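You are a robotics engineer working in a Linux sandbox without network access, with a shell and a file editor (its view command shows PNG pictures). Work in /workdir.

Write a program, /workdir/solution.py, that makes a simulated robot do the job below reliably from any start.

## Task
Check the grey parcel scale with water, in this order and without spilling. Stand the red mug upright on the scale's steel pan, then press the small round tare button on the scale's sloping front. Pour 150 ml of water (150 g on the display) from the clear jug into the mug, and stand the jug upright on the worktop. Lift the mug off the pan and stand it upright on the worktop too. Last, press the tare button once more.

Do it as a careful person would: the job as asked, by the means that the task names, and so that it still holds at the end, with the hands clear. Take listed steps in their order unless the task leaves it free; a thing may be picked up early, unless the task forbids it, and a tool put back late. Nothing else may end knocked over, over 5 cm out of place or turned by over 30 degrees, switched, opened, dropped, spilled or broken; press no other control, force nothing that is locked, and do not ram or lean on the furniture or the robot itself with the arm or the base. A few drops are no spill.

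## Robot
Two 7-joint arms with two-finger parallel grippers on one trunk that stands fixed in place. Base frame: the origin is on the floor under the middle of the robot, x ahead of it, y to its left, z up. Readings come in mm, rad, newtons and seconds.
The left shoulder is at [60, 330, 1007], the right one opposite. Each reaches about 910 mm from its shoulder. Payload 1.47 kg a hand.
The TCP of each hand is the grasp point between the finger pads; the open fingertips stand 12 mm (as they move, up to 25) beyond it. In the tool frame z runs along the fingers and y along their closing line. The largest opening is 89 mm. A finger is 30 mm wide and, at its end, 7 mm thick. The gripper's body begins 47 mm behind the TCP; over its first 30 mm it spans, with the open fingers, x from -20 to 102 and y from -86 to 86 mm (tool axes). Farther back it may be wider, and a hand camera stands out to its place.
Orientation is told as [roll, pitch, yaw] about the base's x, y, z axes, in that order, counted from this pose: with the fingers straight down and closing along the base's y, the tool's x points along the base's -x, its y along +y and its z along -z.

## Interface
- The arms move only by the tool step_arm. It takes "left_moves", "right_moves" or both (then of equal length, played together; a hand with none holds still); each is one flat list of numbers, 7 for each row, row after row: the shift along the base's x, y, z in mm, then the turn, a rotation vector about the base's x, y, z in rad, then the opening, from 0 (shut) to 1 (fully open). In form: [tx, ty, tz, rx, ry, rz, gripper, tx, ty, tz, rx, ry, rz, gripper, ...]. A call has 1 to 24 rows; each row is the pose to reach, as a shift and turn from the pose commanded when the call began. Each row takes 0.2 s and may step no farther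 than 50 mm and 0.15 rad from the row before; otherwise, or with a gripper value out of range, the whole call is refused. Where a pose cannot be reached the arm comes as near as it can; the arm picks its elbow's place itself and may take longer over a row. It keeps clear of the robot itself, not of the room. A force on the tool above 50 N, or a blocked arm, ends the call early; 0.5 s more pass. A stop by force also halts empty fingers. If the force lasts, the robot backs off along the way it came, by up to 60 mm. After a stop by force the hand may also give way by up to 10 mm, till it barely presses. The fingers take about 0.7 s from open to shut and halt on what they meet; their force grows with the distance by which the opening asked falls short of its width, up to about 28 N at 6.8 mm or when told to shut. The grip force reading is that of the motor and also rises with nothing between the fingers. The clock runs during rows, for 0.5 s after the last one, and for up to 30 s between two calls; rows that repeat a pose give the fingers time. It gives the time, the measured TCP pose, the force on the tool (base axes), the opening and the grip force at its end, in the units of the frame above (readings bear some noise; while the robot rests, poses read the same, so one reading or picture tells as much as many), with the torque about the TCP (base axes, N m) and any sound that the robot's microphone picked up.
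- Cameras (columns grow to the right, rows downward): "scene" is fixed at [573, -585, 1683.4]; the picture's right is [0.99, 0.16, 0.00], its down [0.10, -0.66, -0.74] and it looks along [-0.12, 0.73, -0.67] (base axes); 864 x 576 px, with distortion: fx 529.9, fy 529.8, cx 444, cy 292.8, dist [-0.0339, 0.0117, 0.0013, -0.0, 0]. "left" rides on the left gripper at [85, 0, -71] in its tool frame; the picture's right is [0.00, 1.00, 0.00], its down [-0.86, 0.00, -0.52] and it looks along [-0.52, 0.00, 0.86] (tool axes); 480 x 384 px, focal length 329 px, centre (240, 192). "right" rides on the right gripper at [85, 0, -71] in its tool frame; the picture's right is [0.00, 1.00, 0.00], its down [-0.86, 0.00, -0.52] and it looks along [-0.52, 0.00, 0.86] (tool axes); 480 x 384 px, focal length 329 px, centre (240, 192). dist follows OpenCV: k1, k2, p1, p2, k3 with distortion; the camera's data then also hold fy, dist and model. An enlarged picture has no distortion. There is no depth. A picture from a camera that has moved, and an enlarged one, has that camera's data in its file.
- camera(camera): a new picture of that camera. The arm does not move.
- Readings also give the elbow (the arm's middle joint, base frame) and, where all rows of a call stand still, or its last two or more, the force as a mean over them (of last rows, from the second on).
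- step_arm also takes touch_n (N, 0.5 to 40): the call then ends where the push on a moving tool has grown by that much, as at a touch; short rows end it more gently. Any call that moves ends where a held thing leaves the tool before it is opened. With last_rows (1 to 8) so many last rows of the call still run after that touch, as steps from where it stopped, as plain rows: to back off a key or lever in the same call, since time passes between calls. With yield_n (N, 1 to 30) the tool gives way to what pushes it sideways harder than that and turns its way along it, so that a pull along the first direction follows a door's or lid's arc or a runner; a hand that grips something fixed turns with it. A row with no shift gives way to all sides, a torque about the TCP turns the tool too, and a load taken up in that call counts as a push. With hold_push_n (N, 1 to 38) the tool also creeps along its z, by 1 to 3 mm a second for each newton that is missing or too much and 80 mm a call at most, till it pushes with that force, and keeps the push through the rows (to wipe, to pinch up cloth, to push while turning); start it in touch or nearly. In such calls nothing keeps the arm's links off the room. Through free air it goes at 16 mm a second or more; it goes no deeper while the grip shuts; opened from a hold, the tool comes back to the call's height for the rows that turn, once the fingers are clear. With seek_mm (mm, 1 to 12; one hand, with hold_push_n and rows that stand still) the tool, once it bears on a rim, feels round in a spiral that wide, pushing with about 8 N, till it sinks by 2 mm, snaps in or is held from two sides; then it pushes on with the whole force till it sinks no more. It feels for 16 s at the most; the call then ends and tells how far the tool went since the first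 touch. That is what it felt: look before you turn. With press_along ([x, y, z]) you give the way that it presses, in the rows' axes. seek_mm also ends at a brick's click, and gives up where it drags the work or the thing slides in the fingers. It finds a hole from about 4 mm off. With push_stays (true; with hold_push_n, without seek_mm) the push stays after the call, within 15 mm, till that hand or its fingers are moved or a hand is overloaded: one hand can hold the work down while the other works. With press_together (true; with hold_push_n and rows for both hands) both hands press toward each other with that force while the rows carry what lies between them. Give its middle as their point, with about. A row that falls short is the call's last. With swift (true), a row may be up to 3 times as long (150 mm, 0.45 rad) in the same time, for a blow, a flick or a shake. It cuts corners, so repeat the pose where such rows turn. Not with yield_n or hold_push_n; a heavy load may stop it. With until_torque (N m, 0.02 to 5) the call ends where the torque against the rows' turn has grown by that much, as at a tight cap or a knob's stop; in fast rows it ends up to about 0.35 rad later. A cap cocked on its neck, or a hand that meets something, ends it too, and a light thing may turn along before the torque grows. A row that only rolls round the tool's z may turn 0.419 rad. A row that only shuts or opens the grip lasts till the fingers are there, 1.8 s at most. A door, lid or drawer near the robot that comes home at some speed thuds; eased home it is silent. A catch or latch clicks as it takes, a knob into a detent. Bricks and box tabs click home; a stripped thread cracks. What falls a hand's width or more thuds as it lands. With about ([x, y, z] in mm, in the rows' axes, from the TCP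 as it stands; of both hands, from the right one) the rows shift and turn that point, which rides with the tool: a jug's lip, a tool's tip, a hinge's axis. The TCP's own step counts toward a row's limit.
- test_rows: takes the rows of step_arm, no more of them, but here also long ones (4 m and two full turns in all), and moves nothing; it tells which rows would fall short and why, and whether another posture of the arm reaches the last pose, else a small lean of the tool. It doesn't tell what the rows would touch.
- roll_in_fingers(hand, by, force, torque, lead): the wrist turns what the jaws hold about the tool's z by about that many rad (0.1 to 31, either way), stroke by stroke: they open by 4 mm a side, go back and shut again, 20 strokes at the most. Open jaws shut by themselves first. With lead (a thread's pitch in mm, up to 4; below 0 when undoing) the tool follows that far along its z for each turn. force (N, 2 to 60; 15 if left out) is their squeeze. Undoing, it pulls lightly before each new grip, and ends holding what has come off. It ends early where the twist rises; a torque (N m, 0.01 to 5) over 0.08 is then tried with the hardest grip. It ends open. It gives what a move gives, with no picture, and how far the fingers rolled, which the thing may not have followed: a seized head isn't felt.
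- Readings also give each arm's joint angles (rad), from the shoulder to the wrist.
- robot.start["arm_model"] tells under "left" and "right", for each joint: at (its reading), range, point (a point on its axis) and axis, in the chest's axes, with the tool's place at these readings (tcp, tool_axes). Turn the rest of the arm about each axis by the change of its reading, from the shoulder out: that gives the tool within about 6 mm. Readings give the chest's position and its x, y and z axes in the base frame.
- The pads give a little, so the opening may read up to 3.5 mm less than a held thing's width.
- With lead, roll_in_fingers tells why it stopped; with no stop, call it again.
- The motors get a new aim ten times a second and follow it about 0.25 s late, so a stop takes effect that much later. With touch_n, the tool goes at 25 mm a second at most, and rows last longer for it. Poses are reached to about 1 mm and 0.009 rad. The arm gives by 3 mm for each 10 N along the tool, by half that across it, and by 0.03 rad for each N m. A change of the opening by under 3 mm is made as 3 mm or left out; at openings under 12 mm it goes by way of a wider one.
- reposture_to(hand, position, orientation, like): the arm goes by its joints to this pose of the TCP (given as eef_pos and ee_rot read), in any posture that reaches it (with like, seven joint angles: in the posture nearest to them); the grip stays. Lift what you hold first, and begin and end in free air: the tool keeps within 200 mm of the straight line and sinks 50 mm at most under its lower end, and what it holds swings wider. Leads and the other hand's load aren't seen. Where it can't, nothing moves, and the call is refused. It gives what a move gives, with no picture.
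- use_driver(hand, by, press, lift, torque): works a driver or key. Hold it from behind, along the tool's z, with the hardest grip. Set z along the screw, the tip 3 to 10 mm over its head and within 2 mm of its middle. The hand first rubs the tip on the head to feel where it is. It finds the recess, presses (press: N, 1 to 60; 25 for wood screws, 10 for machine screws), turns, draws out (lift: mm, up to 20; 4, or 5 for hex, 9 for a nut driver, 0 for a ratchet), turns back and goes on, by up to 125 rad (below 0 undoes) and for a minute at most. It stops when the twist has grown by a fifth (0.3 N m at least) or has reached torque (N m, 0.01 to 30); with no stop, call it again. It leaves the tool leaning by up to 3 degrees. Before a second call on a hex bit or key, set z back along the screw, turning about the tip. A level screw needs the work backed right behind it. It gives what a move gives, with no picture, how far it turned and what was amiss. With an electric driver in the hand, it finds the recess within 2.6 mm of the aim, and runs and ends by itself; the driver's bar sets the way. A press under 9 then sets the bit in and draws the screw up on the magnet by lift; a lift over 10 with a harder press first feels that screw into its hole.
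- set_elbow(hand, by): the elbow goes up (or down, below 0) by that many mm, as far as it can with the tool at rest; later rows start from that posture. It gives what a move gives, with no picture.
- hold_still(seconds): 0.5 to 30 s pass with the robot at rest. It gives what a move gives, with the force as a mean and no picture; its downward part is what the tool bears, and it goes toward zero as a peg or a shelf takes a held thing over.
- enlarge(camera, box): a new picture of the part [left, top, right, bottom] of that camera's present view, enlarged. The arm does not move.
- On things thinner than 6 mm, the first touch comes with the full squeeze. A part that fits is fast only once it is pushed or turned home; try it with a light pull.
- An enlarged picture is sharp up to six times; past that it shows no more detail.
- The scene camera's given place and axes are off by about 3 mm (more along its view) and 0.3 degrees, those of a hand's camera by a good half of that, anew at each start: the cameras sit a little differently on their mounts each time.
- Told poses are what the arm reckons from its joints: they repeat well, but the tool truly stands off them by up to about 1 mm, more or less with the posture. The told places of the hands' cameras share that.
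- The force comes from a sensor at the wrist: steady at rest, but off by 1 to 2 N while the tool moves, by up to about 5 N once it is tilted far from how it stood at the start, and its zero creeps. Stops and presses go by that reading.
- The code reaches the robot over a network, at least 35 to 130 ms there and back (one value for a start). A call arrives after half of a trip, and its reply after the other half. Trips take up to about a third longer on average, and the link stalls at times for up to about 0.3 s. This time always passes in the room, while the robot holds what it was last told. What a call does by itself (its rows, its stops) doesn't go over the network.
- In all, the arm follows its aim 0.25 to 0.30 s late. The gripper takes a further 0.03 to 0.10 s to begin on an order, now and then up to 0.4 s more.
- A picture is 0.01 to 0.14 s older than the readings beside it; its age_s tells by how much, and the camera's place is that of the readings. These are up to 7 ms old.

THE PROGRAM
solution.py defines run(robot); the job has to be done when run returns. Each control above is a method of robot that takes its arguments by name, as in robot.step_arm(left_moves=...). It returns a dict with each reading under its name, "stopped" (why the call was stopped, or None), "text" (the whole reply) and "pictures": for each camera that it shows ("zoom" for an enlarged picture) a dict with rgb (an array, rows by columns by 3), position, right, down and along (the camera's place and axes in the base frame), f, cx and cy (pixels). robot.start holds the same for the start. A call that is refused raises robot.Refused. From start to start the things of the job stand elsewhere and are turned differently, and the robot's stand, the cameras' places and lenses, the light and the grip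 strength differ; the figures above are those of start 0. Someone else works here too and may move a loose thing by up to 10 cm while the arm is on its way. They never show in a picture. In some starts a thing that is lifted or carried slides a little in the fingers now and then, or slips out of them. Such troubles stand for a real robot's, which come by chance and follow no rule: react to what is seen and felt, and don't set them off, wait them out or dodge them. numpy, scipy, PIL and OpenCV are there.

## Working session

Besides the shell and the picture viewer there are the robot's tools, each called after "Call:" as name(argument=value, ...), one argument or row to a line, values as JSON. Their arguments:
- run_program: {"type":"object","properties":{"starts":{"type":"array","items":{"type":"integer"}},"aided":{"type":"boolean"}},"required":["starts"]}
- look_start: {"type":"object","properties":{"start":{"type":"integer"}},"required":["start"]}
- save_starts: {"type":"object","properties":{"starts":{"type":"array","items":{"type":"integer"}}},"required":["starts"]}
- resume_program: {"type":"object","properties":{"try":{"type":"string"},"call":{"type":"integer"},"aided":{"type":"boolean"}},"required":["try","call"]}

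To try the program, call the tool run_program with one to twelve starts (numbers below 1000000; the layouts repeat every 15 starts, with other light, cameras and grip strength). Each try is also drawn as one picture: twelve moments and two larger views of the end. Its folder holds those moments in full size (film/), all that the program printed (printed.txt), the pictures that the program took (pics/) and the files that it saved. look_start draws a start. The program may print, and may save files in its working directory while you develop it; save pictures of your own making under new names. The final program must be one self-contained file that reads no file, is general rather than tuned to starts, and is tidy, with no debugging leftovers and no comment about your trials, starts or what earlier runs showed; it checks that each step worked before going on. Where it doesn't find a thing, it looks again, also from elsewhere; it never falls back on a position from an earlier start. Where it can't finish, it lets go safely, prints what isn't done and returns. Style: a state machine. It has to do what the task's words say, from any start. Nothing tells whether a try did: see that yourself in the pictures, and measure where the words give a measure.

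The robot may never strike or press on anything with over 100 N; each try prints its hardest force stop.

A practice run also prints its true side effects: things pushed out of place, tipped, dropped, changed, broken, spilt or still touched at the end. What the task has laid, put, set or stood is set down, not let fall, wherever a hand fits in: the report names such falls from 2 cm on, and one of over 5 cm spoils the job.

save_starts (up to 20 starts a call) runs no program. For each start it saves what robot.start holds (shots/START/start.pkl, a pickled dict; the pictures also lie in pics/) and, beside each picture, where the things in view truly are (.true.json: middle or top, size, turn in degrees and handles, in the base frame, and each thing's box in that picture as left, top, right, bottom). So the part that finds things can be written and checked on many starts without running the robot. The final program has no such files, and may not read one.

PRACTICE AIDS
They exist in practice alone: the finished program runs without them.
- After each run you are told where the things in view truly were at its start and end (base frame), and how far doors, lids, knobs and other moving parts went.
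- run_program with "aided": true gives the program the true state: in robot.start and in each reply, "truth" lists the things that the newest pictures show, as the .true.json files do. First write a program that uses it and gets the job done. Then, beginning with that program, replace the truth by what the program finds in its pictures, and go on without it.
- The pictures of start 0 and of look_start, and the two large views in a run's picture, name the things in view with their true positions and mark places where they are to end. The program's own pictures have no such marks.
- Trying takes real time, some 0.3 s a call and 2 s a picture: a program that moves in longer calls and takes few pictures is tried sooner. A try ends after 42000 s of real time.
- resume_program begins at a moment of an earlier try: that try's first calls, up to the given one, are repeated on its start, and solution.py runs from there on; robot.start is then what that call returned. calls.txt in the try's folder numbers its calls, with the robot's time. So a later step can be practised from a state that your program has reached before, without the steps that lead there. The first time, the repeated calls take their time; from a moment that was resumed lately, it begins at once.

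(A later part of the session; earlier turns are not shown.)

```bash
cd /workdir; ls runs | tail -8; cut -c1-220 runs/028_start7/printed.txt | sed -n 1,140p
```

```text
026_start11
027_start8
028_start10
028_start12
028_start4
028_start7
028_start8
028_start9
[   0.0|   0] == survey
[   7.8|  12]   v1 find_mug scene [492.   22.9 912.3] -60 ERR [-9.5  0.8  2.6] 155.0 deg 1.4s
[   7.8|  15]   v2 find_mug scene [491.5  23.6 911.7] -216 ERR [-10.1   1.5   2. ] 1.0 deg 0.4s
[   7.8|  17]   v3 find_scale scene [ 579.   380.8 1017.2] -44 ERR [-10.    0.8   2.2] 1.6 deg 0.8s
[  14.8|  23]    look_from left cpu 0
[  14.8|  24]   v4 find_mug left [500.4  23.1 908.3] -216 ERR [-1.2  1.  -1.4] 1.0 deg 0.2s
[  14.8|  27]   v5 find_mug scene [490.4  25.3 909.9] -216 ERR [-11.1   3.2   0.2] 1.0 deg 0.5s
[  14.8|  29]    refresh_scale [ 588.1  379.8 1015.4] -43.7 lean 1.0 worktop 908.3 scene_error [-9.9  2.2  1.6] ERR [-0.9 -0.2  0.4] 1.3 cpu 0
[  14.8|  32]   v6 find_jug scene None 0.7s
[  20.0|  36]    look_from left cpu 0
[  20.0|  37]   v7 find_jug left [353.3 160.9 911.2] -196 ERR [-1.6 -0.   1.2] 1.4 deg 0.5s
[  22.4|  40]    look_from left cpu 0
[  22.4|  41]   v8 find_jug left [353.8 161.2 910.5] -196 ERR [-1.2  0.2  0.5] 1.4 deg 0.1s
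[  22.4|  41] == take_mug
[  22.4|  42]   v9 find_mug left [500.5  22.6 908.8] -212 ERR [-1.1  0.5 -0.9] 3.0 deg 0.2s
[  34.4|  63]    begin left cost 2.0 open 89 pitch 72 heading 0 q [ 0.6 -0.   0.1  1.8 -0.3  1.2  1. ] cpu 4
[  35.5|  66]   v10 find_mug left [500.8  23.  908.8] -212 ERR [-0.8  0.9 -0.9] 3.0 deg 0.2s
[  38.7|  71]   v11 find_mug left [500.8  23.4 909.3] -212 ERR [-0.7  1.3 -0.4] 3.0 deg 0.3s
[  41.9|  76]   v12 find_mug left [499.9  22.8 908.2] -212 ERR [-1.6  0.7 -1.5] 3.0 deg 0.2s
[  47.0|  86]    pick_up weight 3.4 width 78.7 cpu 1
[  47.0|  86] == stand_mug
[  68.4| 134]    release F [-0.2 -0.2  1.5] unladen -0.9 z 1013.1
[  74.6| 148]   v13 find_mug left [ 560.5  351.6 1017. ] -220 ERR [-1.6  1.3  2.3] 2.3 deg 0.2s
[  74.6| 148] == tare
[  74.6| 150]    refresh_scale [ 587.5  381.9 1014.6] -43.7 lean 1.1 worktop 908.3 scene_error [-9.9  2.2  1.6] ERR [-1.5  1.9 -0.4] 1.3 cpu 0
[  80.3| 160]    begin left cost 3.3 open 0 pitch 68 heading 0 q [ 0.6  0.2 -0.1  1.4 -0.3  1.8 -0.8] cpu 1
[  80.3| 161]   v14 find_button left [514.6 223.1 972.5] ERR [-0.4  2.1 -3.5] 0.0s
[  84.4| 175]   stop: stopped in row 11 (left hand): touch
[  84.4| 175]    heard: click
[  89.8| 183]   v15 display scene 0 
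[  89.8| 183] == take_jug
[  89.8| 184]   v16 find_mug scene [ 558.1  358.6 1012.2] -224 ERR [-4.   8.3 -2.5] 2.0 deg 0.3s
[  95.4| 195]    look_from left cpu 0
[  95.4| 196]   v17 find_jug left [353.7 161.4 910.7] -198 ERR [-1.3  0.5  0.7] 0.8 deg 0.1s
[ 107.6| 220]    begin left cost 1.9 open 44 pitch 14 heading 168 q [ 0.9  0.2  0.6  1.9 -0.6  2.3  2.7] cpu 2
[ 108.8| 224]   v18 find_jug scene [354.4 159.8 912.2] -196 ERR [-0.6 -1.2  2.2] 1.1 deg 0.1s
[ 108.8| 226]   v19 find_mug scene [ 558.6  356.5 1013. ] -224 ERR [-3.6  6.2 -1.7] 2.0 deg 0.3s
[ 112.2| 234]   v20 find_jug scene [354.6 160.1 911.6] -196 ERR [-0.4 -0.9  1.6] 0.9 deg 0.1s
[ 115.4| 242]   v21 find_jug scene [354.2 160.9 911.1] -196 ERR [-0.7 -0.1  1.1] 1.2 deg 0.1s
[ 123.1| 261]    pick_up weight 11.6 width 17.3 cpu 1
[ 123.1| 261] == aim
[ 127.0| 273]   v22 find_mug scene [ 556.3  360.7 1010.3] -224 ERR [-5.8 10.4 -4.4] 2.0 deg 0.3s
[ 130.0| 283]   v23 find_held_jug scene [ 352.   403.2 1099.9] -192 ERR [ 0.1 -2.9  0.7] 1.7 deg tilt 51.2 in hand [ 0.3 -4.  -0.6] bar [ 0.5 -0.   0.3] 0.1s
[ 130.0| 285]   v24 display scene 0 tilt 51.24  Fz -9.9 M [ 268.4   35.2 -220. ] lip [ 16.  -10.6  72.8]
[ 132.4| 291] == pour
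[ 132.4| 293]   v25 find_held_jug scene [ 341.6  406.5 1088.8] -192 ERR [ 0.4 -2.2  0.3] 1.4 deg tilt 60.5 in hand [ 0.3 -3.9 -0.5] bar [ 0.6 -0.2  0.4] 0.1s
[ 132.4| 294]   v26 display scene 0 tilt 60.53  Fz -9.9 M [ 259.3  227.3 -210. ] lip [ 16.7 -14.5  26.7]
[ 134.5| 349]   v27 display scene 0 tilt 72.65  Fz -9.1 M [ 387.2  447.8 -240. ] lip [ 15.9 -11.9  17. ]
[ 135.6| 398]   v28 find_held_jug scene [ 334.7  406.1 1129.3] -191 ERR [ 0.3 -0.2  0.3] 2.2 deg tilt 74.5 in hand [ 0.9 -4.3 -0.3] bar [0.9 0.4 1. ] 0.1s
[ 135.6| 409]   v29 display scene 0 tilt 74.16  Fz -9.9 M [ 302.5  512.  -200. ] lip [16.6 -9.7 17.1]
[ 136.8| 460]   v30 display scene 0 tilt 75.31  Fz -9.4 M [ 359.2  533.9 -230. ] lip [ 16.5 -10.7  16. ]
[ 137.8| 519]   v31 find_held_jug scene [ 335.2  408.6 1139.2] -192 ERR [-0.5 -2.1  0.1] 1.1 deg tilt 77.2 in hand [ 0.2 -4.3  0. ] bar [0.6 0.1 1.1] 0.1s
[ 137.8| 533]   v32 display scene 0 tilt 76.91  Fz -9.5 M [ 331.5  569.  -250. ] lip [ 16.7 -13.2  16. ]
[ 139.1| 596]   v33 display scene 0 tilt 77.71  Fz -9.8 M [ 311.9  565.  -180. ] lip [ 15.7 -10.1  16.2]
[ 140.9| 725]   v34 find_held_jug scene [ 334.8  410.  1148.8] -192 ERR [-0.5  1.1  0. ] 0.7 deg tilt 79.8 in hand [-0.  -4.6  0.2] bar [ 0.7 -0.9  1.2] 0.1s
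[ 140.9| 745]   v35 display scene 30 tilt 79.13  Fz -9.6 M [ 307.9  584.6 -190. ] lip [ 17.6 -10.2  16. ]
[ 142.3| 839]   v36 display scene 40 tilt 79.96  Fz -8.9 M [ 376.4  598.8 -220. ] lip [ 15.6 -11.8  18.1]
[ 143.4| 922]   v37 find_held_jug scene [ 336.3  410.1 1155.5] -192 ERR [-1.5 -0.1 -0.5] 0.9 deg tilt 81.4 in hand [-0.1 -4.6  0.2] bar [ 0.9 -1.2  1. ] 0.1s
[ 143.4| 943]   v38 display scene 55 tilt 80.67  Fz -9.2 M [ 335.2  600.4 -220. ] lip [16.  -8.9 17.1]
[ 144.6|1029]   v39 display scene 70 tilt 82.08  Fz -8.9 M [ 350.7  624.1 -210. ] lip [ 17.1 -13.7  17.1]
[ 145.6|1108]   v40 find_held_jug scene [ 337.3  408.3 1163.8] -192 ERR [-1.   0.5 -0.4] 0.6 deg tilt 83.5 in hand [ 0.1 -4.6  0.6] bar [0.8 0.6 1.6] 0.1s
[ 145.6|1127]   v41 display scene 95 tilt 82.84  Fz -8.4 M [ 370.3  628.1 -230. ] lip [ 16.2 -11.   17.4]
[ 146.9|1208]   v42 display scene 115 tilt 83.62  Fz -8.5 M [ 338.9  631.8 -230. ] lip [ 17.4 -12.   17. ]
[ 147.9|1293]   v43 find_held_jug scene [ 336.9  408.5 1165.4] -192 ERR [-0.8  0.6 -0.7] 0.4 deg tilt 84.2 in hand [ 0.2 -4.5  0.6] bar [0.8 0.  1.1] 0.1s
[ 147.9|1312]   v44 display scene 130 tilt 83.62  Fz -8.0 M [ 382.1  620.4 -230. ] lip [ 17.3 -11.3  17. ]
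[ 147.9|1325]   v45 display scene 135 tilt 83.62  Fz -8.0 M [ 382.1  620.4 -230. ] lip [ 17.3 -11.3  17. ]
[ 147.9|1335]   v46 display scene 135 tilt 83.62  Fz -8.0 M [ 382.1  620.4 -230. ] lip [ 17.3 -11.3  17. ]
[ 147.9|1346]   v47 display scene 135 tilt 83.62  Fz -8.0 M [ 382.1  620.4 -230. ] lip [ 17.3 -11.3  17. ]
[ 147.9|1358]   v48 display scene 135 tilt 83.62  Fz -8.0 M [ 382.1  620.4 -230. ] lip [ 17.3 -11.3  17. ]
[ 147.9|1376]   v49 display scene 140 tilt 83.62  Fz -8.0 M [ 382.1  620.4 -230. ] lip [ 17.3 -11.3  17. ]
[ 147.9|1388]   v50 display scene 140 tilt 83.62  Fz -8.0 M [ 382.1  620.4 -230. ] lip [ 17.3 -11.3  17. ]
[ 147.9|1401]   v51 display scene 140 tilt 83.62  Fz -8.0 M [ 382.1  620.4 -230. ] lip [ 17.3 -11.3  17. ]
[ 147.9|1415]   v52 display scene 140 tilt 83.62  Fz -8.0 M [ 382.1  620.4 -230. ] lip [ 17.3 -11.3  17. ]
[ 147.9|1431]   v53 display scene 140 tilt 83.62  Fz -8.0 M [ 382.1  620.4 -230. ] lip [ 17.3 -11.3  17. ]
[ 147.9|1443]   v54 display scene 145 tilt 83.62  Fz -8.0 M [ 382.1  620.4 -230. ] lip [ 17.3 -11.3  17. ]
[ 147.9|1455]   v55 display scene 145 tilt 83.62  Fz -8.0 M [ 382.1  620.4 -230. ] lip [ 17.3 -11.3  17. ]
[ 147.9|1466]   v56 display scene 145 tilt 83.62  Fz -8.0 M [ 382.1  620.4 -230. ] lip [ 17.3 -11.3  17. ]
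[ 147.9|1477]   v57 display scene 145 tilt 83.62  Fz -8.0 M [ 382.1  620.4 -230. ] lip [ 17.3 -11.3  17. ]
[ 147.9|1487]   v58 display scene 150 tilt 83.62  Fz -8.0 M [ 382.1  620.4 -230. ] lip [ 17.3 -11.3  17. ]
[ 154.6|1592] == pour
[ 154.6|1594]   v59 find_held_jug scene [ 341.3  404.4 1080.3] -192 ERR [ 0.3 -2.1  1.9] 2.5 deg tilt 58.1 in hand [ 0.5 -3.9 -1.1] bar [ 1.  -1.1  0.6] 0.1s
[ 154.6|1596]   v60 display scene 150 tilt 58.12  Fz -8.0 M [ 322.5  168.9 -180. ] lip [18.2 -9.4 27.3]
The display shows 150 g.
[ 154.6|1596] == stand_jug
[ 183.7|1680]    release F [ 0.5 -3.   5.2] unladen -2.4 z 911.3
[ 191.1|1695]   v61 find_jug scene [353.7 157.6 911.6] -198 ERR [-0.1 -0.9  1.6] 0.2 deg 0.1s
[ 191.1|1695] == take_mug
[ 197.3|1706]    look_from left cpu 1
[ 197.3|1708]   v62 find_mug left [ 559.7  351.4 1013.7] -224 ERR [-2.5  1.1 -1. ] 2.0 deg 2.1s
[ 215.9|1753]    begin left cost 1.5 open 89 pitch 84 heading 0 q [ 0.7  0.  -0.8  1.4  0.   1.6 -0. ] cpu 14
[ 217.1|1756]   v63 find_mug left [ 559.7  351.2 1013.9] -220 ERR [-2.4  0.9 -0.8] 2.0 deg 0.3s
[ 217.1|1758]   v64 find_jug scene [351.7 159.8 909.9] -197 ERR [-2.1  1.2 -0.1] 1.2 deg 0.2s
[ 220.6|1764]   v65 find_mug left [ 559.8  351.1 1014.5] -220 ERR [-2.3  0.8 -0.2] 2.0 deg 0.4s
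[ 223.9|1778]   v66 find_mug left [ 559.7  351.4 1013.6] -220 ERR [-2.4  1.1 -1.1] 2.0 deg 4.4s
[ 233.0|1797]    pick_up weight 4.4 width 78.7 cpu 5
[ 233.0|1797] == stand_mug
[ 255.2|1848]    release F [-0.9  0.4  2.1] unladen 0.2 z 906.3
[ 262.6|1860]   v67 find_mug left [501.6  20.5 910.4] -260 ERR [-0.7  1.2  0.7] 0.0 deg 0.4s
[ 262.6|1860] == tare
[ 262.6|1862]    refresh_scale [ 587.   381.2 1013.3] -43.7 lean 1.1 worktop 908.3 scene_error [-7.8 -1.3  4.5] ERR [-2.   1.2 -1.7] 1.3 cpu 0
[ 268.8|1872]    begin left cost 3.3 open 0 pitch 67 heading 0 q [ 1.   0.3 -0.6  1.5 -0.2  1.7  1.3] cpu 1
[ 268.8|1873]   v68 find_button left [514.5 221.8 970.7] ERR [-0.5  0.8 -5.3] 0.0s
[ 272.9|1886]   stop: stopped in row 11 (left hand): touch
[ 272.9|1886]    heard: click
[ 278.1|1891]   v69 display scene 0 
[ 278.1|1891] == clear
[ 283.2|1900]   v70 find_jug scene [351.9 159.7 910.3] -198 ERR [-1.9  1.1  0.3] 0.4 deg 0.2s
[ 283.2|1902]   v71 find_mug scene [501.6  22.3 908.1] -260 ERR [-0.7  3.  -1.6] 0.0 deg 0.3s
The scale is checked.
```

```bash
cd /workdir; cat w/shadow.py w/guard.py; cat w/mockall.sh; cat w/ed.py
```

```text
# ================= development only: logging, saved views, truth in place of the finders
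import pickle, time as _time, traceback
from scipy.optimize import least_squares
np.set_printoptions(precision=1,suppress=True,linewidth=220)
TRUTH={}; FRESH={}; COUNT=[0]; JOB=[None]; T0=_time.time()
def dirv(deg): a=np.radians(deg); return np.array([np.cos(a),np.sin(a),0])
class Spy:
    def __init__(s,robot): s.r=robot; s.start=robot.start; s.Refused=robot.Refused; s.note(robot.start); s.t=0
    def note(s,r):
        FRESH.clear()
        for t in r.get('truth',[]): TRUTH[t['name']]=t; FRESH[t['name']]=t
    def __getattr__(s,n):
        def call(**k):
            try: r=getattr(s.r,n)(**k)
            except s.Refused as e: log('REFUSED',n,e); raise
            if n in('camera','enlarge'): s.note(r)
            if r.get('stopped'): log('  stop:',re.sub('the force on the tool changed.*','touch',r['stopped'])[:90])
            for l in r['text'].split('\n'):
                if l.startswith('heard'): log('  ',l)
            if n=='reposture_to':
                d=np.abs(np.subtract(r[k['hand']+'_joint angles'],k['like'])).max(); log('  reposture',k['hand'],'off by %.2f'%d)
            return r
        return call
def log(*a): print('[%6.1f|%4.0f]'%(JOB[0].rig.reading['time'] if JOB[0] else 0,_time.time()-T0),*a,flush=True)
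def true_scale():
    if 'parcel scale pan' in TRUTH: p=TRUTH['parcel scale pan']; return standing(p['top'],p['yaw'])
def true_thing(name,src=None):
    t=(TRUTH if src is None else src).get({'mug':'mug','jug':'water jug'}[name])
    if t is None: return None
    return standing(np.array(t['centre'])-{'mug':19,'jug':24}[name]*dirv(t['yaw'])-[0,0,{'mug':47.3,'jug':105}[name]],t['yaw'])
def true_held(guess):
    j=TRUTH['water jug']
    def res(x):
        T=pose(rotation(x[:3])@guess[:3,:3],guess[:3,3]+x[3:])
        return np.r_[apply(T,[24,0,105])-j['centre'],apply(T,[104.5,0,134])-j['handles'][0],lean_of(T)-j['tilt'],wrap(bearing(T[:3,0])-j['yaw'])*np.cos(np.radians(j['tilt']))]
    x=least_squares(res,np.zeros(6)+1e-3).x; return pose(rotation(x[:3])@guess[:3,:3],guess[:3,3]+x[3:])
def pack(v):
    d=dict(v.__dict__); d['layers']={}; d['rgb']=cv2.imencode('.png',v.rgb)[1]; return d
def shadow(name,truth):
    real=globals().get(name)
    def f(view,*args):
        try: t=truth(view,*args) if TRUTH else None
        except Exception: t=None
        COUNT[0]+=1
        pickle.dump(dict(name=name,views=[pack(view)],args=args,truth=t,fresh=dict(FRESH),scene_error=JOB[0].eyes.scene_error.copy(),corrected=True),open(f'v{COUNT[0]:03d}_{name}.pkl','wb'))
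        c=_time.process_time(); got=t if name in USE_TRUTH else real(view,*args); c=_time.process_time()-c
        msg='None' if got is None else str(got if np.ndim(got)<2 else got[:3,3])+(' %.0f'%heading_of(got)+' LYING'*has_fallen(got)*(name=='find_mug') if np.ndim(got)==2 else '')
        if got is not None and t is not None and name not in USE_TRUTH:
            P={'find_held_jug':LIP}.get(name,np.zeros(3))
            msg+=' ERR '+(str(got-t) if np.ndim(got)<2 else str(apply(got,P)-apply(t,P))+' %.1f deg'%np.degrees(np.linalg.norm(step_between(got,t)[1])))
        if name=='find_held_jug' and got is not None:
            D=inv(JOB[0].rig.tool(JOB[0].busy)@JOB[0].way.held)@got; msg+=f' tilt {lean_of(got):.1f} in hand {np.degrees(cv2.Rodrigues(D[:3,:3])[0].ravel())} bar {apply(D,HANDLE_BAR)-HANDLE_BAR}'
        log(f'  v{COUNT[0]}',name,view.camera,msg,'%.1fs'%c)
        return got
    globals()[name]=f
shadow('find_mug',lambda v,*a:true_thing('mug'))
shadow('find_jug',lambda v,*a:true_thing('jug'))
shadow('find_scale',lambda v,*a:true_scale())
shadow('find_button',lambda v,S:np.array(TRUTH['parcel scale tare button']['handles'][0]))
shadow('find_held_jug',lambda v,g:true_held(g))
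_read=read_display
def read_display(view,scale):
    g=_read(view,scale); COUNT[0]+=1
    if g is None or COUNT[0]%4==0: pickle.dump(dict(name='read_display',views=[pack(view)],args=(scale,),truth=g),open(f'v{COUNT[0]:03d}_read_display.pkl','wb'))
    j=JOB[0]; extra=''
    if j.load=='jug' and j.held is not None:
        J=j.load_pose(); F=j.rig.read(j.busy,'contact_force'); M=j.rig.read(j.busy,'wrist_torque'); H=turn(Z,-j.way.heading)
        extra='tilt %.2f  Fz %.1f M %s'%(lean_of(J),F[2],apply(H,M)*1000)
        if 'water jug' in FRESH: extra+=' lip %s'%apply(H,apply(true_held(J),LIP)-apply(true_thing('mug'),MUG_HEIGHT*Z))
    log(f'  v{COUNT[0]} display',view.camera,g,extra); return g
def traced(name,after=None):
    inner=getattr(Job,name)
    def f(self,*a,**k):
        JOB[0]=self; c=_time.process_time()
        if name in STATES: log('==',name)
        r=inner(self,*a,**k)
        if after: log('  ',name,after(self,r,a),'cpu %.0f'%(_time.process_time()-c))
        return r
    setattr(Job,name,f)
for _n in STATES: traced(_n)
traced('begin',lambda j,w,a:f"{w.hand} cost {w.cost:.1f} open {w.opening} pitch {90-lean_of(j.rig.aim[w.hand]@turn(X,180)):.0f} heading {getattr(w,'heading',0):.0f} q {j.rig.joints(w.hand)}")
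traced('pick_up',lambda j,r,a:f"weight {r:.1f} width {j.rig.width(j.way.hand)}")
traced('look_from',lambda j,r,a:r)
traced('refresh_scale',lambda j,r,a:f"{j.scale[:3,3]} {heading_of(j.scale):.1f} lean {lean_of(j.scale):.1f} worktop {j.worktop:.1f} scene_error {j.eyes.scene_error}"+(f" ERR {j.scale[:3,3]-true_scale()[:3,3]} {wrap(heading_of(j.scale)-heading_of(true_scale())):.1f}" if TRUTH else ''))
_release=Job.release
def _rel(self): log('   release F',self.rig.read(self.way.hand,'contact_force'),'unladen %.1f'%self.unladen,'z %.1f'%((self.rig.aim[self.way.hand]@self.way.held)[2,3])); _release(self)
Job.release=_rel
if DRY:
    def _dry(self):
        log('== dry pour; brimming %.0f'%self.brimming); self.glance_at_held_jug(); self.tilt_to(55); self.poured=True; return 'stand_jug'
    Job.pour=_dry
elif WATCH_POUR:
    _tilt=Job.tilt_to; N=[0]
    def _t(self,tilt,degrees=3.0):
        _tilt(self,tilt,degrees); N[0]+=1
        if N[0]%2==0 and tilt>66:
            held=self.held; self.glance_at_held_jug(); self.held=held
    Job.tilt_to=_t
_job_run=run
def run(robot): return _job_run(Spy(robot))


import faulthandler as _fh, signal as _sg, sys as _sys
_inner_run = run
def run(robot):
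    limit = globals().get('REAL_LIMIT', 1200)
    try: _fh.dump_traceback_later(limit + 60, exit=True, file=_sys.__stderr__)
    except Exception as e: print('no faulthandler', e)
    def ring(*a): raise SystemExit('WATCHDOG')
    try: _sg.signal(_sg.SIGALRM, ring); _sg.alarm(limit)
    except Exception as e: print('no alarm', e)
    try: return _inner_run(robot)
    finally:
        try: _sg.alarm(0); _fh.cancel_dump_traceback_later()
        except Exception: pass
#!/bin/bash
cd /tmp/mock; cp /workdir/solution.py s.py
for s in ${@:-$(seq 0 14)}; do echo $s; done | OMP_NUM_THREADS=1 xargs -P2 -I{} sh -c 'timeout 200 python3 /workdir/w/mock.py {} s.py > m{}.txt 2>&1'
for s in ${@:-$(seq 0 14)}; do echo "$s: rep $(grep -c reposture m$s.txt) look $(grep look_from m$s.txt | sed 's/.*look_from \(.\).*/\1/' | tr -d '\n') | $(grep begin m$s.txt | head -5| sed 's/.*begin \(.\)[a-z]* cost \([0-9.]*\) open \([0-9]*\) pitch \([-0-9]*\).*/\1\2o\3p\4/' | tr '\n' ' ') | $(grep -v '^\[' m$s.txt | sed 's/The scale is checked./OK/;s/mock ended after//' | uniq | tail -5 | cut -c1-110 | tr '\n' ';')"; done
def sub(f,a,b):
    f='/workdir/'+f; s=open(f).read(); assert s.count(a)==1,(f,a[:60],s.count(a)); open(f,'w').write(s.replace(a,b))
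def between(f,a,b,new):
    f='/workdir/'+f; s=open(f).read(); assert s.count(a)==1,(f,a,s.count(a)); i=s.index(a); j=s.index(b,i+1) if b else len(s); open(f,'w').write(s[:i]+new+s[j:])
```

```bash
cd /workdir; for s in 12 10; do echo "#### $s"; cut -c1-200 runs/028_start$s/printed.txt | awk '/== stand_mug/{p=1} /== stand_jug/{p=0} p' | awk '/display/{n++; if (n>3 && n%4) next} {print}' | head -75; done
```

```text
#### 12
[  46.7|  83] == stand_mug
[  58.5| 109]    release F [1.  0.1 3.6] unladen -0.8 z 1039.9
[  65.0| 124]   v13 find_mug left [ 706.3  205.1 1017.2] -244 ERR [0.2 3.4 2.5] 1.0 deg 0.2s
[  65.0| 124] == tare
[  65.0| 125]    refresh_scale [ 731.1  236.2 1015.2] -45.0 lean 0.3 worktop 910.4 scene_error [ 2.   0.  -0.4] ERR [ 1.1 -2.8  0.2] 0.0 cpu 0
[  70.7| 136]    begin left cost 0.4 open 0 pitch 59 heading 0 q [ 0.4  0.5  0.4  1.2 -0.7  1.5 -0.5] cpu 0
[  70.7| 137]   v14 find_button left [656.1  78.4 976.6] ERR [ 0.1 -1.6  0.6] 0.0s
[  74.7| 153]   stop: stopped in row 15 (left hand): touch
[  74.7| 153]    heard: click
[  80.7| 160]   v15 display scene 0 
[  80.7| 160] == take_jug
[  80.7| 162]   v16 find_mug scene [ 706.2  203.4 1015.9] -248 ERR [0.1 1.6 1.2] 3.0 deg 0.4s
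[  87.0| 174]    look_from left cpu 0
[  87.0| 175]   v17 find_jug left [428.1 116.7 911.1] -132 ERR [0.  1.9 1.1] 0.3 deg 0.1s
[  89.3| 182]   reposture left off by 0.01
[  91.0| 185]   reposture left off by 0.02
[  96.1| 191]    begin left cost 4.0 open 44 pitch 14 heading -116 q [ 0.8 -1.2  0.6  3.   2.1 -0.1 -1.5] cpu 1
[  97.2| 195]   v18 find_jug scene [426.5 116.9 913.1] -132 ERR [-1.5  2.1  3.1] 0.3 deg 0.1s
[  97.2| 197]   v19 find_mug scene [ 707.7  204.5 1015.5] -248 ERR [1.7 2.7 0.8] 3.0 deg 0.5s
[ 100.9| 205]   v20 find_jug scene [426.7 117.2 913.1] -131 ERR [-1.3  2.3  3.1] 0.9 deg 0.2s
[ 104.0| 212]   v21 find_jug scene [428.3 115.9 912. ] -131 ERR [0.3 1.  2. ] 0.6 deg 0.1s
[ 112.4| 233]    pick_up weight 12.1 width 17.1 cpu 1
[ 112.4| 233] == aim
[ 116.5| 244]    look_from None cpu 0
[ 116.5| 244]    look_from None cpu 0
[ 116.5| 244]    look_from None cpu 0
[ 120.0| 255]    look_from None cpu 0
[ 120.0| 256]    look_from None cpu 0
[ 124.3| 268]    look_from None cpu 0
[ 124.3| 268]    look_from None cpu 0
[ 127.7| 278]   v22 find_held_jug scene [ 396.    73.5 1078.7] -135 ERR [3.3 0.5 1.2] 1.9 deg tilt 26.0 in hand [-1.2 -5.8 -3. ] bar [-0.4  4.5  1. ] 0.1s
[ 132.7| 294]   v23 display scene 0 tilt 48.83  Fz -10.4 M [-465.7  -48.6   30. ] lip [10.1 28.4 77.5]
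[ 135.3| 320] == pour
[ 135.3| 327]   v24 display scene 0 tilt 60.88  Fz -10.4 M [-431.4  223.8   30. ] lip [16.  11.9 27.5]
[ 137.2| 422]   v25 display scene 0 tilt 71.48  Fz -10.3 M [-433.3  456.4   40. ] lip [16.1 11.5 19.3]
[ 141.3| 708]   v29 display scene 45 tilt 75.93  Fz -10.1 M [-423.6  527.9   30. ] lip [16.6 11.7 20.6]
[ 145.2|1040]   v33 display scene 120 tilt 78.30  Fz -9.1 M [-445.7  550.5   50. ] lip [16.  14.9 21.4]
[ 145.2|1092]   v37 display scene 125 tilt 78.30  Fz -9.1 M [-445.7  550.5   50. ] lip [16.9 13.5 20.9]
[ 145.2|1148]   v41 display scene 135 tilt 78.30  Fz -9.1 M [-445.7  550.5   50. ] lip [16.9 13.5 20.9]
[ 145.2|1200]   v45 display scene 135 tilt 78.30  Fz -9.1 M [-445.7  550.5   50. ] lip [16.9 13.5 20.9]
[ 145.2|1250]   v49 display scene 140 tilt 78.30  Fz -9.1 M [-445.7  550.5   50. ] lip [16.9 13.5 20.9]
[ 145.2|1304]   v53 display scene 145 tilt 78.30  Fz -9.1 M [-445.7  550.5   50. ] lip [16.9 13.5 20.9]
[ 145.2|1354]   v57 display scene 145 tilt 78.30  Fz -9.1 M [-445.7  550.5   50. ] lip [16.9 13.5 20.9]
[ 152.2|1488] == pour
[ 226.3|1692] == stand_mug
[ 248.7|1740]    release F [-1.3  2.2  4.2] unladen -1.6 z 906.4
[ 255.4|1751]   v66 find_mug left [ 613.8 -107.9  911.2] -211 ERR [-0.3  1.1  1.5] 0.6 deg 0.3s
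[ 255.4|1751] == tare
[ 255.4|1753]    refresh_scale [ 731.9  240.  1013.3] -44.6 lean 0.2 worktop 910.4 scene_error [-0.4 -5.4  4.4] ERR [ 1.9  1.  -1.7] 0.4 cpu 0
[ 260.4|1760]    begin left cost 0.6 open 0 pitch 59 heading 0 q [ 0.6  0.5  0.1  1.2 -0.6  1.4  1.5] cpu 1
[ 260.4|1761]   v67 find_button left [656.9  82.4 974.2] ERR [ 0.9  2.4 -1.8] 0.0s
[ 264.4|1774]   stop: stopped in row 13 (left hand): touch
[ 264.4|1774]    heard: click
[ 270.1|1779]   v68 display scene 0 
[ 270.1|1779] == clear
[ 275.9|1790]   v69 find_jug scene [435.7 109.7 911.6] -131 ERR [3.  1.6 1.6] 0.2 deg 0.2s
[ 275.9|1792]   v70 find_mug scene [ 615.  -106.7  909.7] -211 ERR [ 0.9  2.4 -0. ] 0.6 deg 0.3s
The scale is checked.
#### 10
[  43.4|  83] == stand_mug
[  64.3| 129]    release F [0.5 0.4 3.3] unladen -0.0 z 1013.2
[  70.8| 141]   v13 find_mug left [ 657.5  253.2 1013.4] -27 ERR [ 1.6 -1.2 -1.3] 0.5 deg 0.2s
[  70.8| 141] == tare
[  70.8| 143]    refresh_scale [ 682.4  283.4 1014.5] -44.5 lean 0.8 worktop 910.1 scene_error [ 7.2  4.5 -5.4] ERR [-1.6 -1.6 -0.5] 0.5 cpu 0
[  75.1| 150]    begin left cost 0.6 open 0 pitch 59 heading 0 q [ 0.7  0.2 -0.   1.5 -0.6  1.4  0.5] cpu 0
[  75.1| 151]   v14 find_button left [610.1 125.7 974.3] ERR [ 0.1 -0.3 -1.7] 0.0s
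[  79.0| 167]   stop: stopped in row 13 (left hand): touch
[  79.0| 167]    heard: click
[  84.6| 173]   v15 display scene 0 
[  84.6| 173] == take_jug
[  84.6| 175]   v16 find_mug scene [ 656.7  255.7 1014.7] -24 ERR [0.8 1.4 0. ] 2.0 deg 0.3s
[  94.2| 192]    look_from right cpu 1
[  94.2| 193]   v17 find_jug right [394.2  -6.5 911.3] -259 ERR [ 1.2 -1.   1.3] 0.8 deg 0.1s
[ 100.2| 208]   reposture left off by 0.07
[ 104.6| 213]    begin left cost 3.0 open 44 pitch 32 heading 143 q [ 0.9 -0.7  0.4  2.5 -0.8  1.2  1.7] cpu 1
[ 105.7| 216]   v18 find_jug scene [391.4 -10.  911.3] -256 ERR [-1.6 -4.5  1.3] 1.8 deg 0.1s
[ 105.7| 218]   v19 find_mug scene [ 660.2  256.4 1013.7] -24 ERR [ 4.3  2.1 -1. ] 2.0 deg 0.3s
[ 109.1| 225]   v20 find_jug scene [392.1 -10.5 912.3] -257 ERR [-0.9 -5.   2.3] 0.5 deg 0.2s
[ 112.1| 233]   v21 find_jug scene [394.3  -6.1 910.6] -258 ERR [ 1.3 -0.7  0.6] 0.5 deg 0.2s
[ 120.4| 255]    pick_up weight 12.3 width 19.2 cpu 1
[ 120.4| 255] == aim
[ 125.1| 269]   v22 find_mug scene [ 659.6  257.1 1012.8] -27 ERR [ 3.7  2.8 -1.9] 0.5 deg 0.2s
[ 128.6| 280]   v23 find_held_jug scene [ 496.6  372.9 1101.6] -217 ERR [ 2.   1.6 -0.4] 1.2 deg tilt 47.6 in hand [-0.2 -0.2  0.4] bar [ 0.7  2.9 -1.9] 0.1s
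[ 128.6| 281]   v24 display scene 0 tilt 47.65  Fz -11.0 M [  51.2 -149.6 -120. ] lip [ 3.6  4.9 88. ]
[ 131.3| 289] == pour
[ 131.3| 290]   v25 find_held_jug scene [ 483.4  385.5 1093.3] -217 ERR [ 1.9 -0.4  0.8] 1.3 deg tilt 60.5 in hand [-0.2 -0.   1.4] bar [ 0.6  5.1 -0.8] 0.1s
[ 131.3| 292]   v26 display scene 0 tilt 60.50  Fz -11.4 M [-100.8   99.2 -150. ] lip [ 6.6 -0.3 32.7]
[ 133.0| 327]   v27 display scene 0 tilt 70.76  Fz -11.9 M [-44.  255.7 -90. ] lip [ 6.9 -0.8 21.3]
[ 133.9| 370]   v28 find_held_jug scene [ 479.7  389.7 1124. ] -217 ERR [ 0.6 -3.   0.8] 1.5 deg tilt 71.6 in hand [-0.1  0.6  1.3] bar [ 0.6  4.1 -0.3] 0.1s
[ 135.9| 466]   v31 find_held_jug scene [ 478.9  385.  1132.5] -215 ERR [ 3.8 -2.8  4.1] 2.5 deg tilt 73.1 in hand [1.5 1.5 3. ] bar [1.6 7.8 0.5] 0.1s
[ 137.0| 530]   v33 display scene 0 tilt 75.82  Fz -11.6 M [  10.8  398.1 -130. ] lip [ 6.8 -6.1 21.5]
[ 137.9| 585]   v34 find_held_jug scene [ 480.8  389.5 1143. ] -216 ERR [ 2.1 -3.2  2.6] 2.4 deg tilt 76.3 in hand [0.4 0.7 3.7] bar [1.6 6.5 1. ] 0.1s
[ 139.9| 727]   v37 find_held_jug scene [ 481.9  390.2 1150.5] -216 ERR [ 1.6 -2.3  0.7] 1.7 deg tilt 78.6 in hand [0.4 0.6 3.4] bar [0.8 4.9 0.2] 0.1s
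[ 141.0| 818]   v39 display scene 50 tilt 79.94  Fz -11.2 M [   2.5  442.  -140. ] lip [ 7.5 -5.9 21.3]
[ 141.9| 892]   v40 find_held_jug scene [ 481.7  389.  1156.5] -216 ERR [ 1.8 -2.1  0.7] 1.3 deg tilt 80.1 in hand [0.5 0.5 2.9] bar [0.7 3.8 0.5] 0.1s
[ 144.0|1058]   v43 find_held_jug scene [ 482.6  389.6 1158.9] -216 ERR [ 1.5 -3.2  0.5] 1.4 deg tilt 80.9 in hand [0.5 0.9 2.2] bar [ 0.3  2.2 -0.7] 0.1s
[ 145.1|1146]   v45 display scene 120 tilt 82.18  Fz -10.7 M [  30.5  438.3 -150. ] lip [ 6.3 -8.6 21.1]
[ 146.0|1219]   v46 find_held_jug scene [ 482.6  389.2 1162.6] -216 ERR [ 2.1 -2.7  1.1] 2.1 deg tilt 81.9 in hand [0.5 0.3 3.7] bar [0.9 5.3 1. ] 0.1s
[ 146.0|1270]   v50 display scene 140 tilt 82.18  Fz -10.3 M [  48.3  464.4 -110. ] lip [ 7.5 -9.9 21. ]
[ 146.0|1314]   v54 display scene 140 tilt 82.18  Fz -10.3 M [  48.3  464.4 -110. ] lip [ 7.5 -9.9 21. ]
[ 151.2|1465] == pour
[ 151.2|1469]   v58 find_held_jug scene [ 486.4  386.3 1082.4] -215 ERR [ 0.1 -3.8  0.6] 2.2 deg tilt 57.6 in hand [0.6 0.7 3.7] bar [ 0.2  5.3 -0.3] 0.1s
[ 151.2|1471]   v59 display scene 145 tilt 57.61  Fz -10.1 M [   5.7   42.  -120. ] lip [  8.1 -10.8  32.6]
[ 235.3|1693] == stand_mug
[ 258.7|1744]    release F [ 1.5 -0.9  2. ] unladen -0.6 z 904.1
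[ 265.7|1755]   v67 find_mug left [606.2 -66.9 910.4] -76 ERR [-0.5 -2.4  0.7] 1.0 deg 0.3s
[ 265.7|1755] == tare
[ 265.7|1756]    refresh_scale [ 684.4  282.1 1015. ] -45.0 lean 0.6 worktop 910.1 scene_error [ 6.4  7.4 -4.4] ERR [ 0.4 -2.9 -0. ] 0.0 cpu 0
[ 271.8|1765]    begin left cost 0.4 open 0 pitch 59 heading 0 q [ 0.5  0.2  0.1  1.6 -0.6  1.3  0. ] cpu 1
[ 271.8|1766]   v68 find_button left [610.4 125.3 974.9] ERR [ 0.4 -0.7 -1.1] 0.0s
[ 276.5|1780]   stop: stopped in row 14 (left hand): touch
[ 276.5|1780]    heard: click
[ 282.3|1786] == clear
[ 287.7|1797]   v70 find_jug scene None 0.2s
[ 292.0|1805]    look_from right cpu 0
[ 292.0|1806]   v71 find_jug right [376.4 -15.3 911.8] -267 ERR [ 0.6 -1.3  1.8] 0.6 deg 0.2s
[ 292.0|1807]   v72 find_mug right [608.3 -67.6 910.6] -76 ERR [ 1.6 -3.1  0.9] 1.0 deg 0.2s
The scale is checked.
```

```bash
cd /workdir; ls runs/028_start10 | head -20; ls runs/028_start10 | wc -l; for s in 4 7 8 9 10 12; do echo "## $s"; grep -E "display|== " runs/028_start$s/printed.txt | awk '/== pour/{p=1} /== stand_jug/{p=0} p' | awk '{ if ($0 ~ /== /) printf "| "; else {for(i=1;i<=NF;i++) if($i=="display") printf "%s ", $(i+2)} } END{print ""}'; done
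```

```text
calls.txt
film
film.png
pics
printed.txt
solution.py
v001_find_mug.pkl
v002_find_mug.pkl
v003_find_scale.pkl
v004_find_mug.pkl
v005_find_mug.pkl
v006_find_jug.pkl
v007_find_jug.pkl
v008_find_mug.pkl
v009_find_mug.pkl
v010_find_jug.pkl
v011_find_mug.pkl
v012_find_mug.pkl
v013_find_mug.pkl
v014_find_button.pkl
56
## 4
| 0 0 0 0 0 0 20 25 45 60 80 95 120 130 135 135 135 135 135 135 135 140 140 140 140 140 140 140 140 145 145 145 145 145 145 145 145 | 150 150 
## 7
| 0 0 0 0 0 0 30 40 55 70 95 115 130 135 135 135 135 140 140 140 140 140 145 145 145 145 150 | 150 150 
## 8
| 0 0 0 0 0 0 20 30 55 70 95 110 130 130 135 135 135 140 140 140 140 140 145 145 145 145 | 150 150 
## 9
| 0 0 0 0 0 0 15 20 40 55 85 100 125 130 130 140 140 140 140 140 140 145 145 145 145 145 145 145 145 145 145 145 150 | 150 150 
## 10
| 0 0 0 0 0 0 0 15 35 50 75 90 110 120 135 135 135 140 140 140 140 140 145 145 145 | 145 145 
## 12
| 0 0 0 15 25 45 65 80 100 120 120 125 125 125 130 130 130 135 135 135 135 135 140 140 140 140 140 140 140 145 145 145 145 145 145 | 150 150 
```

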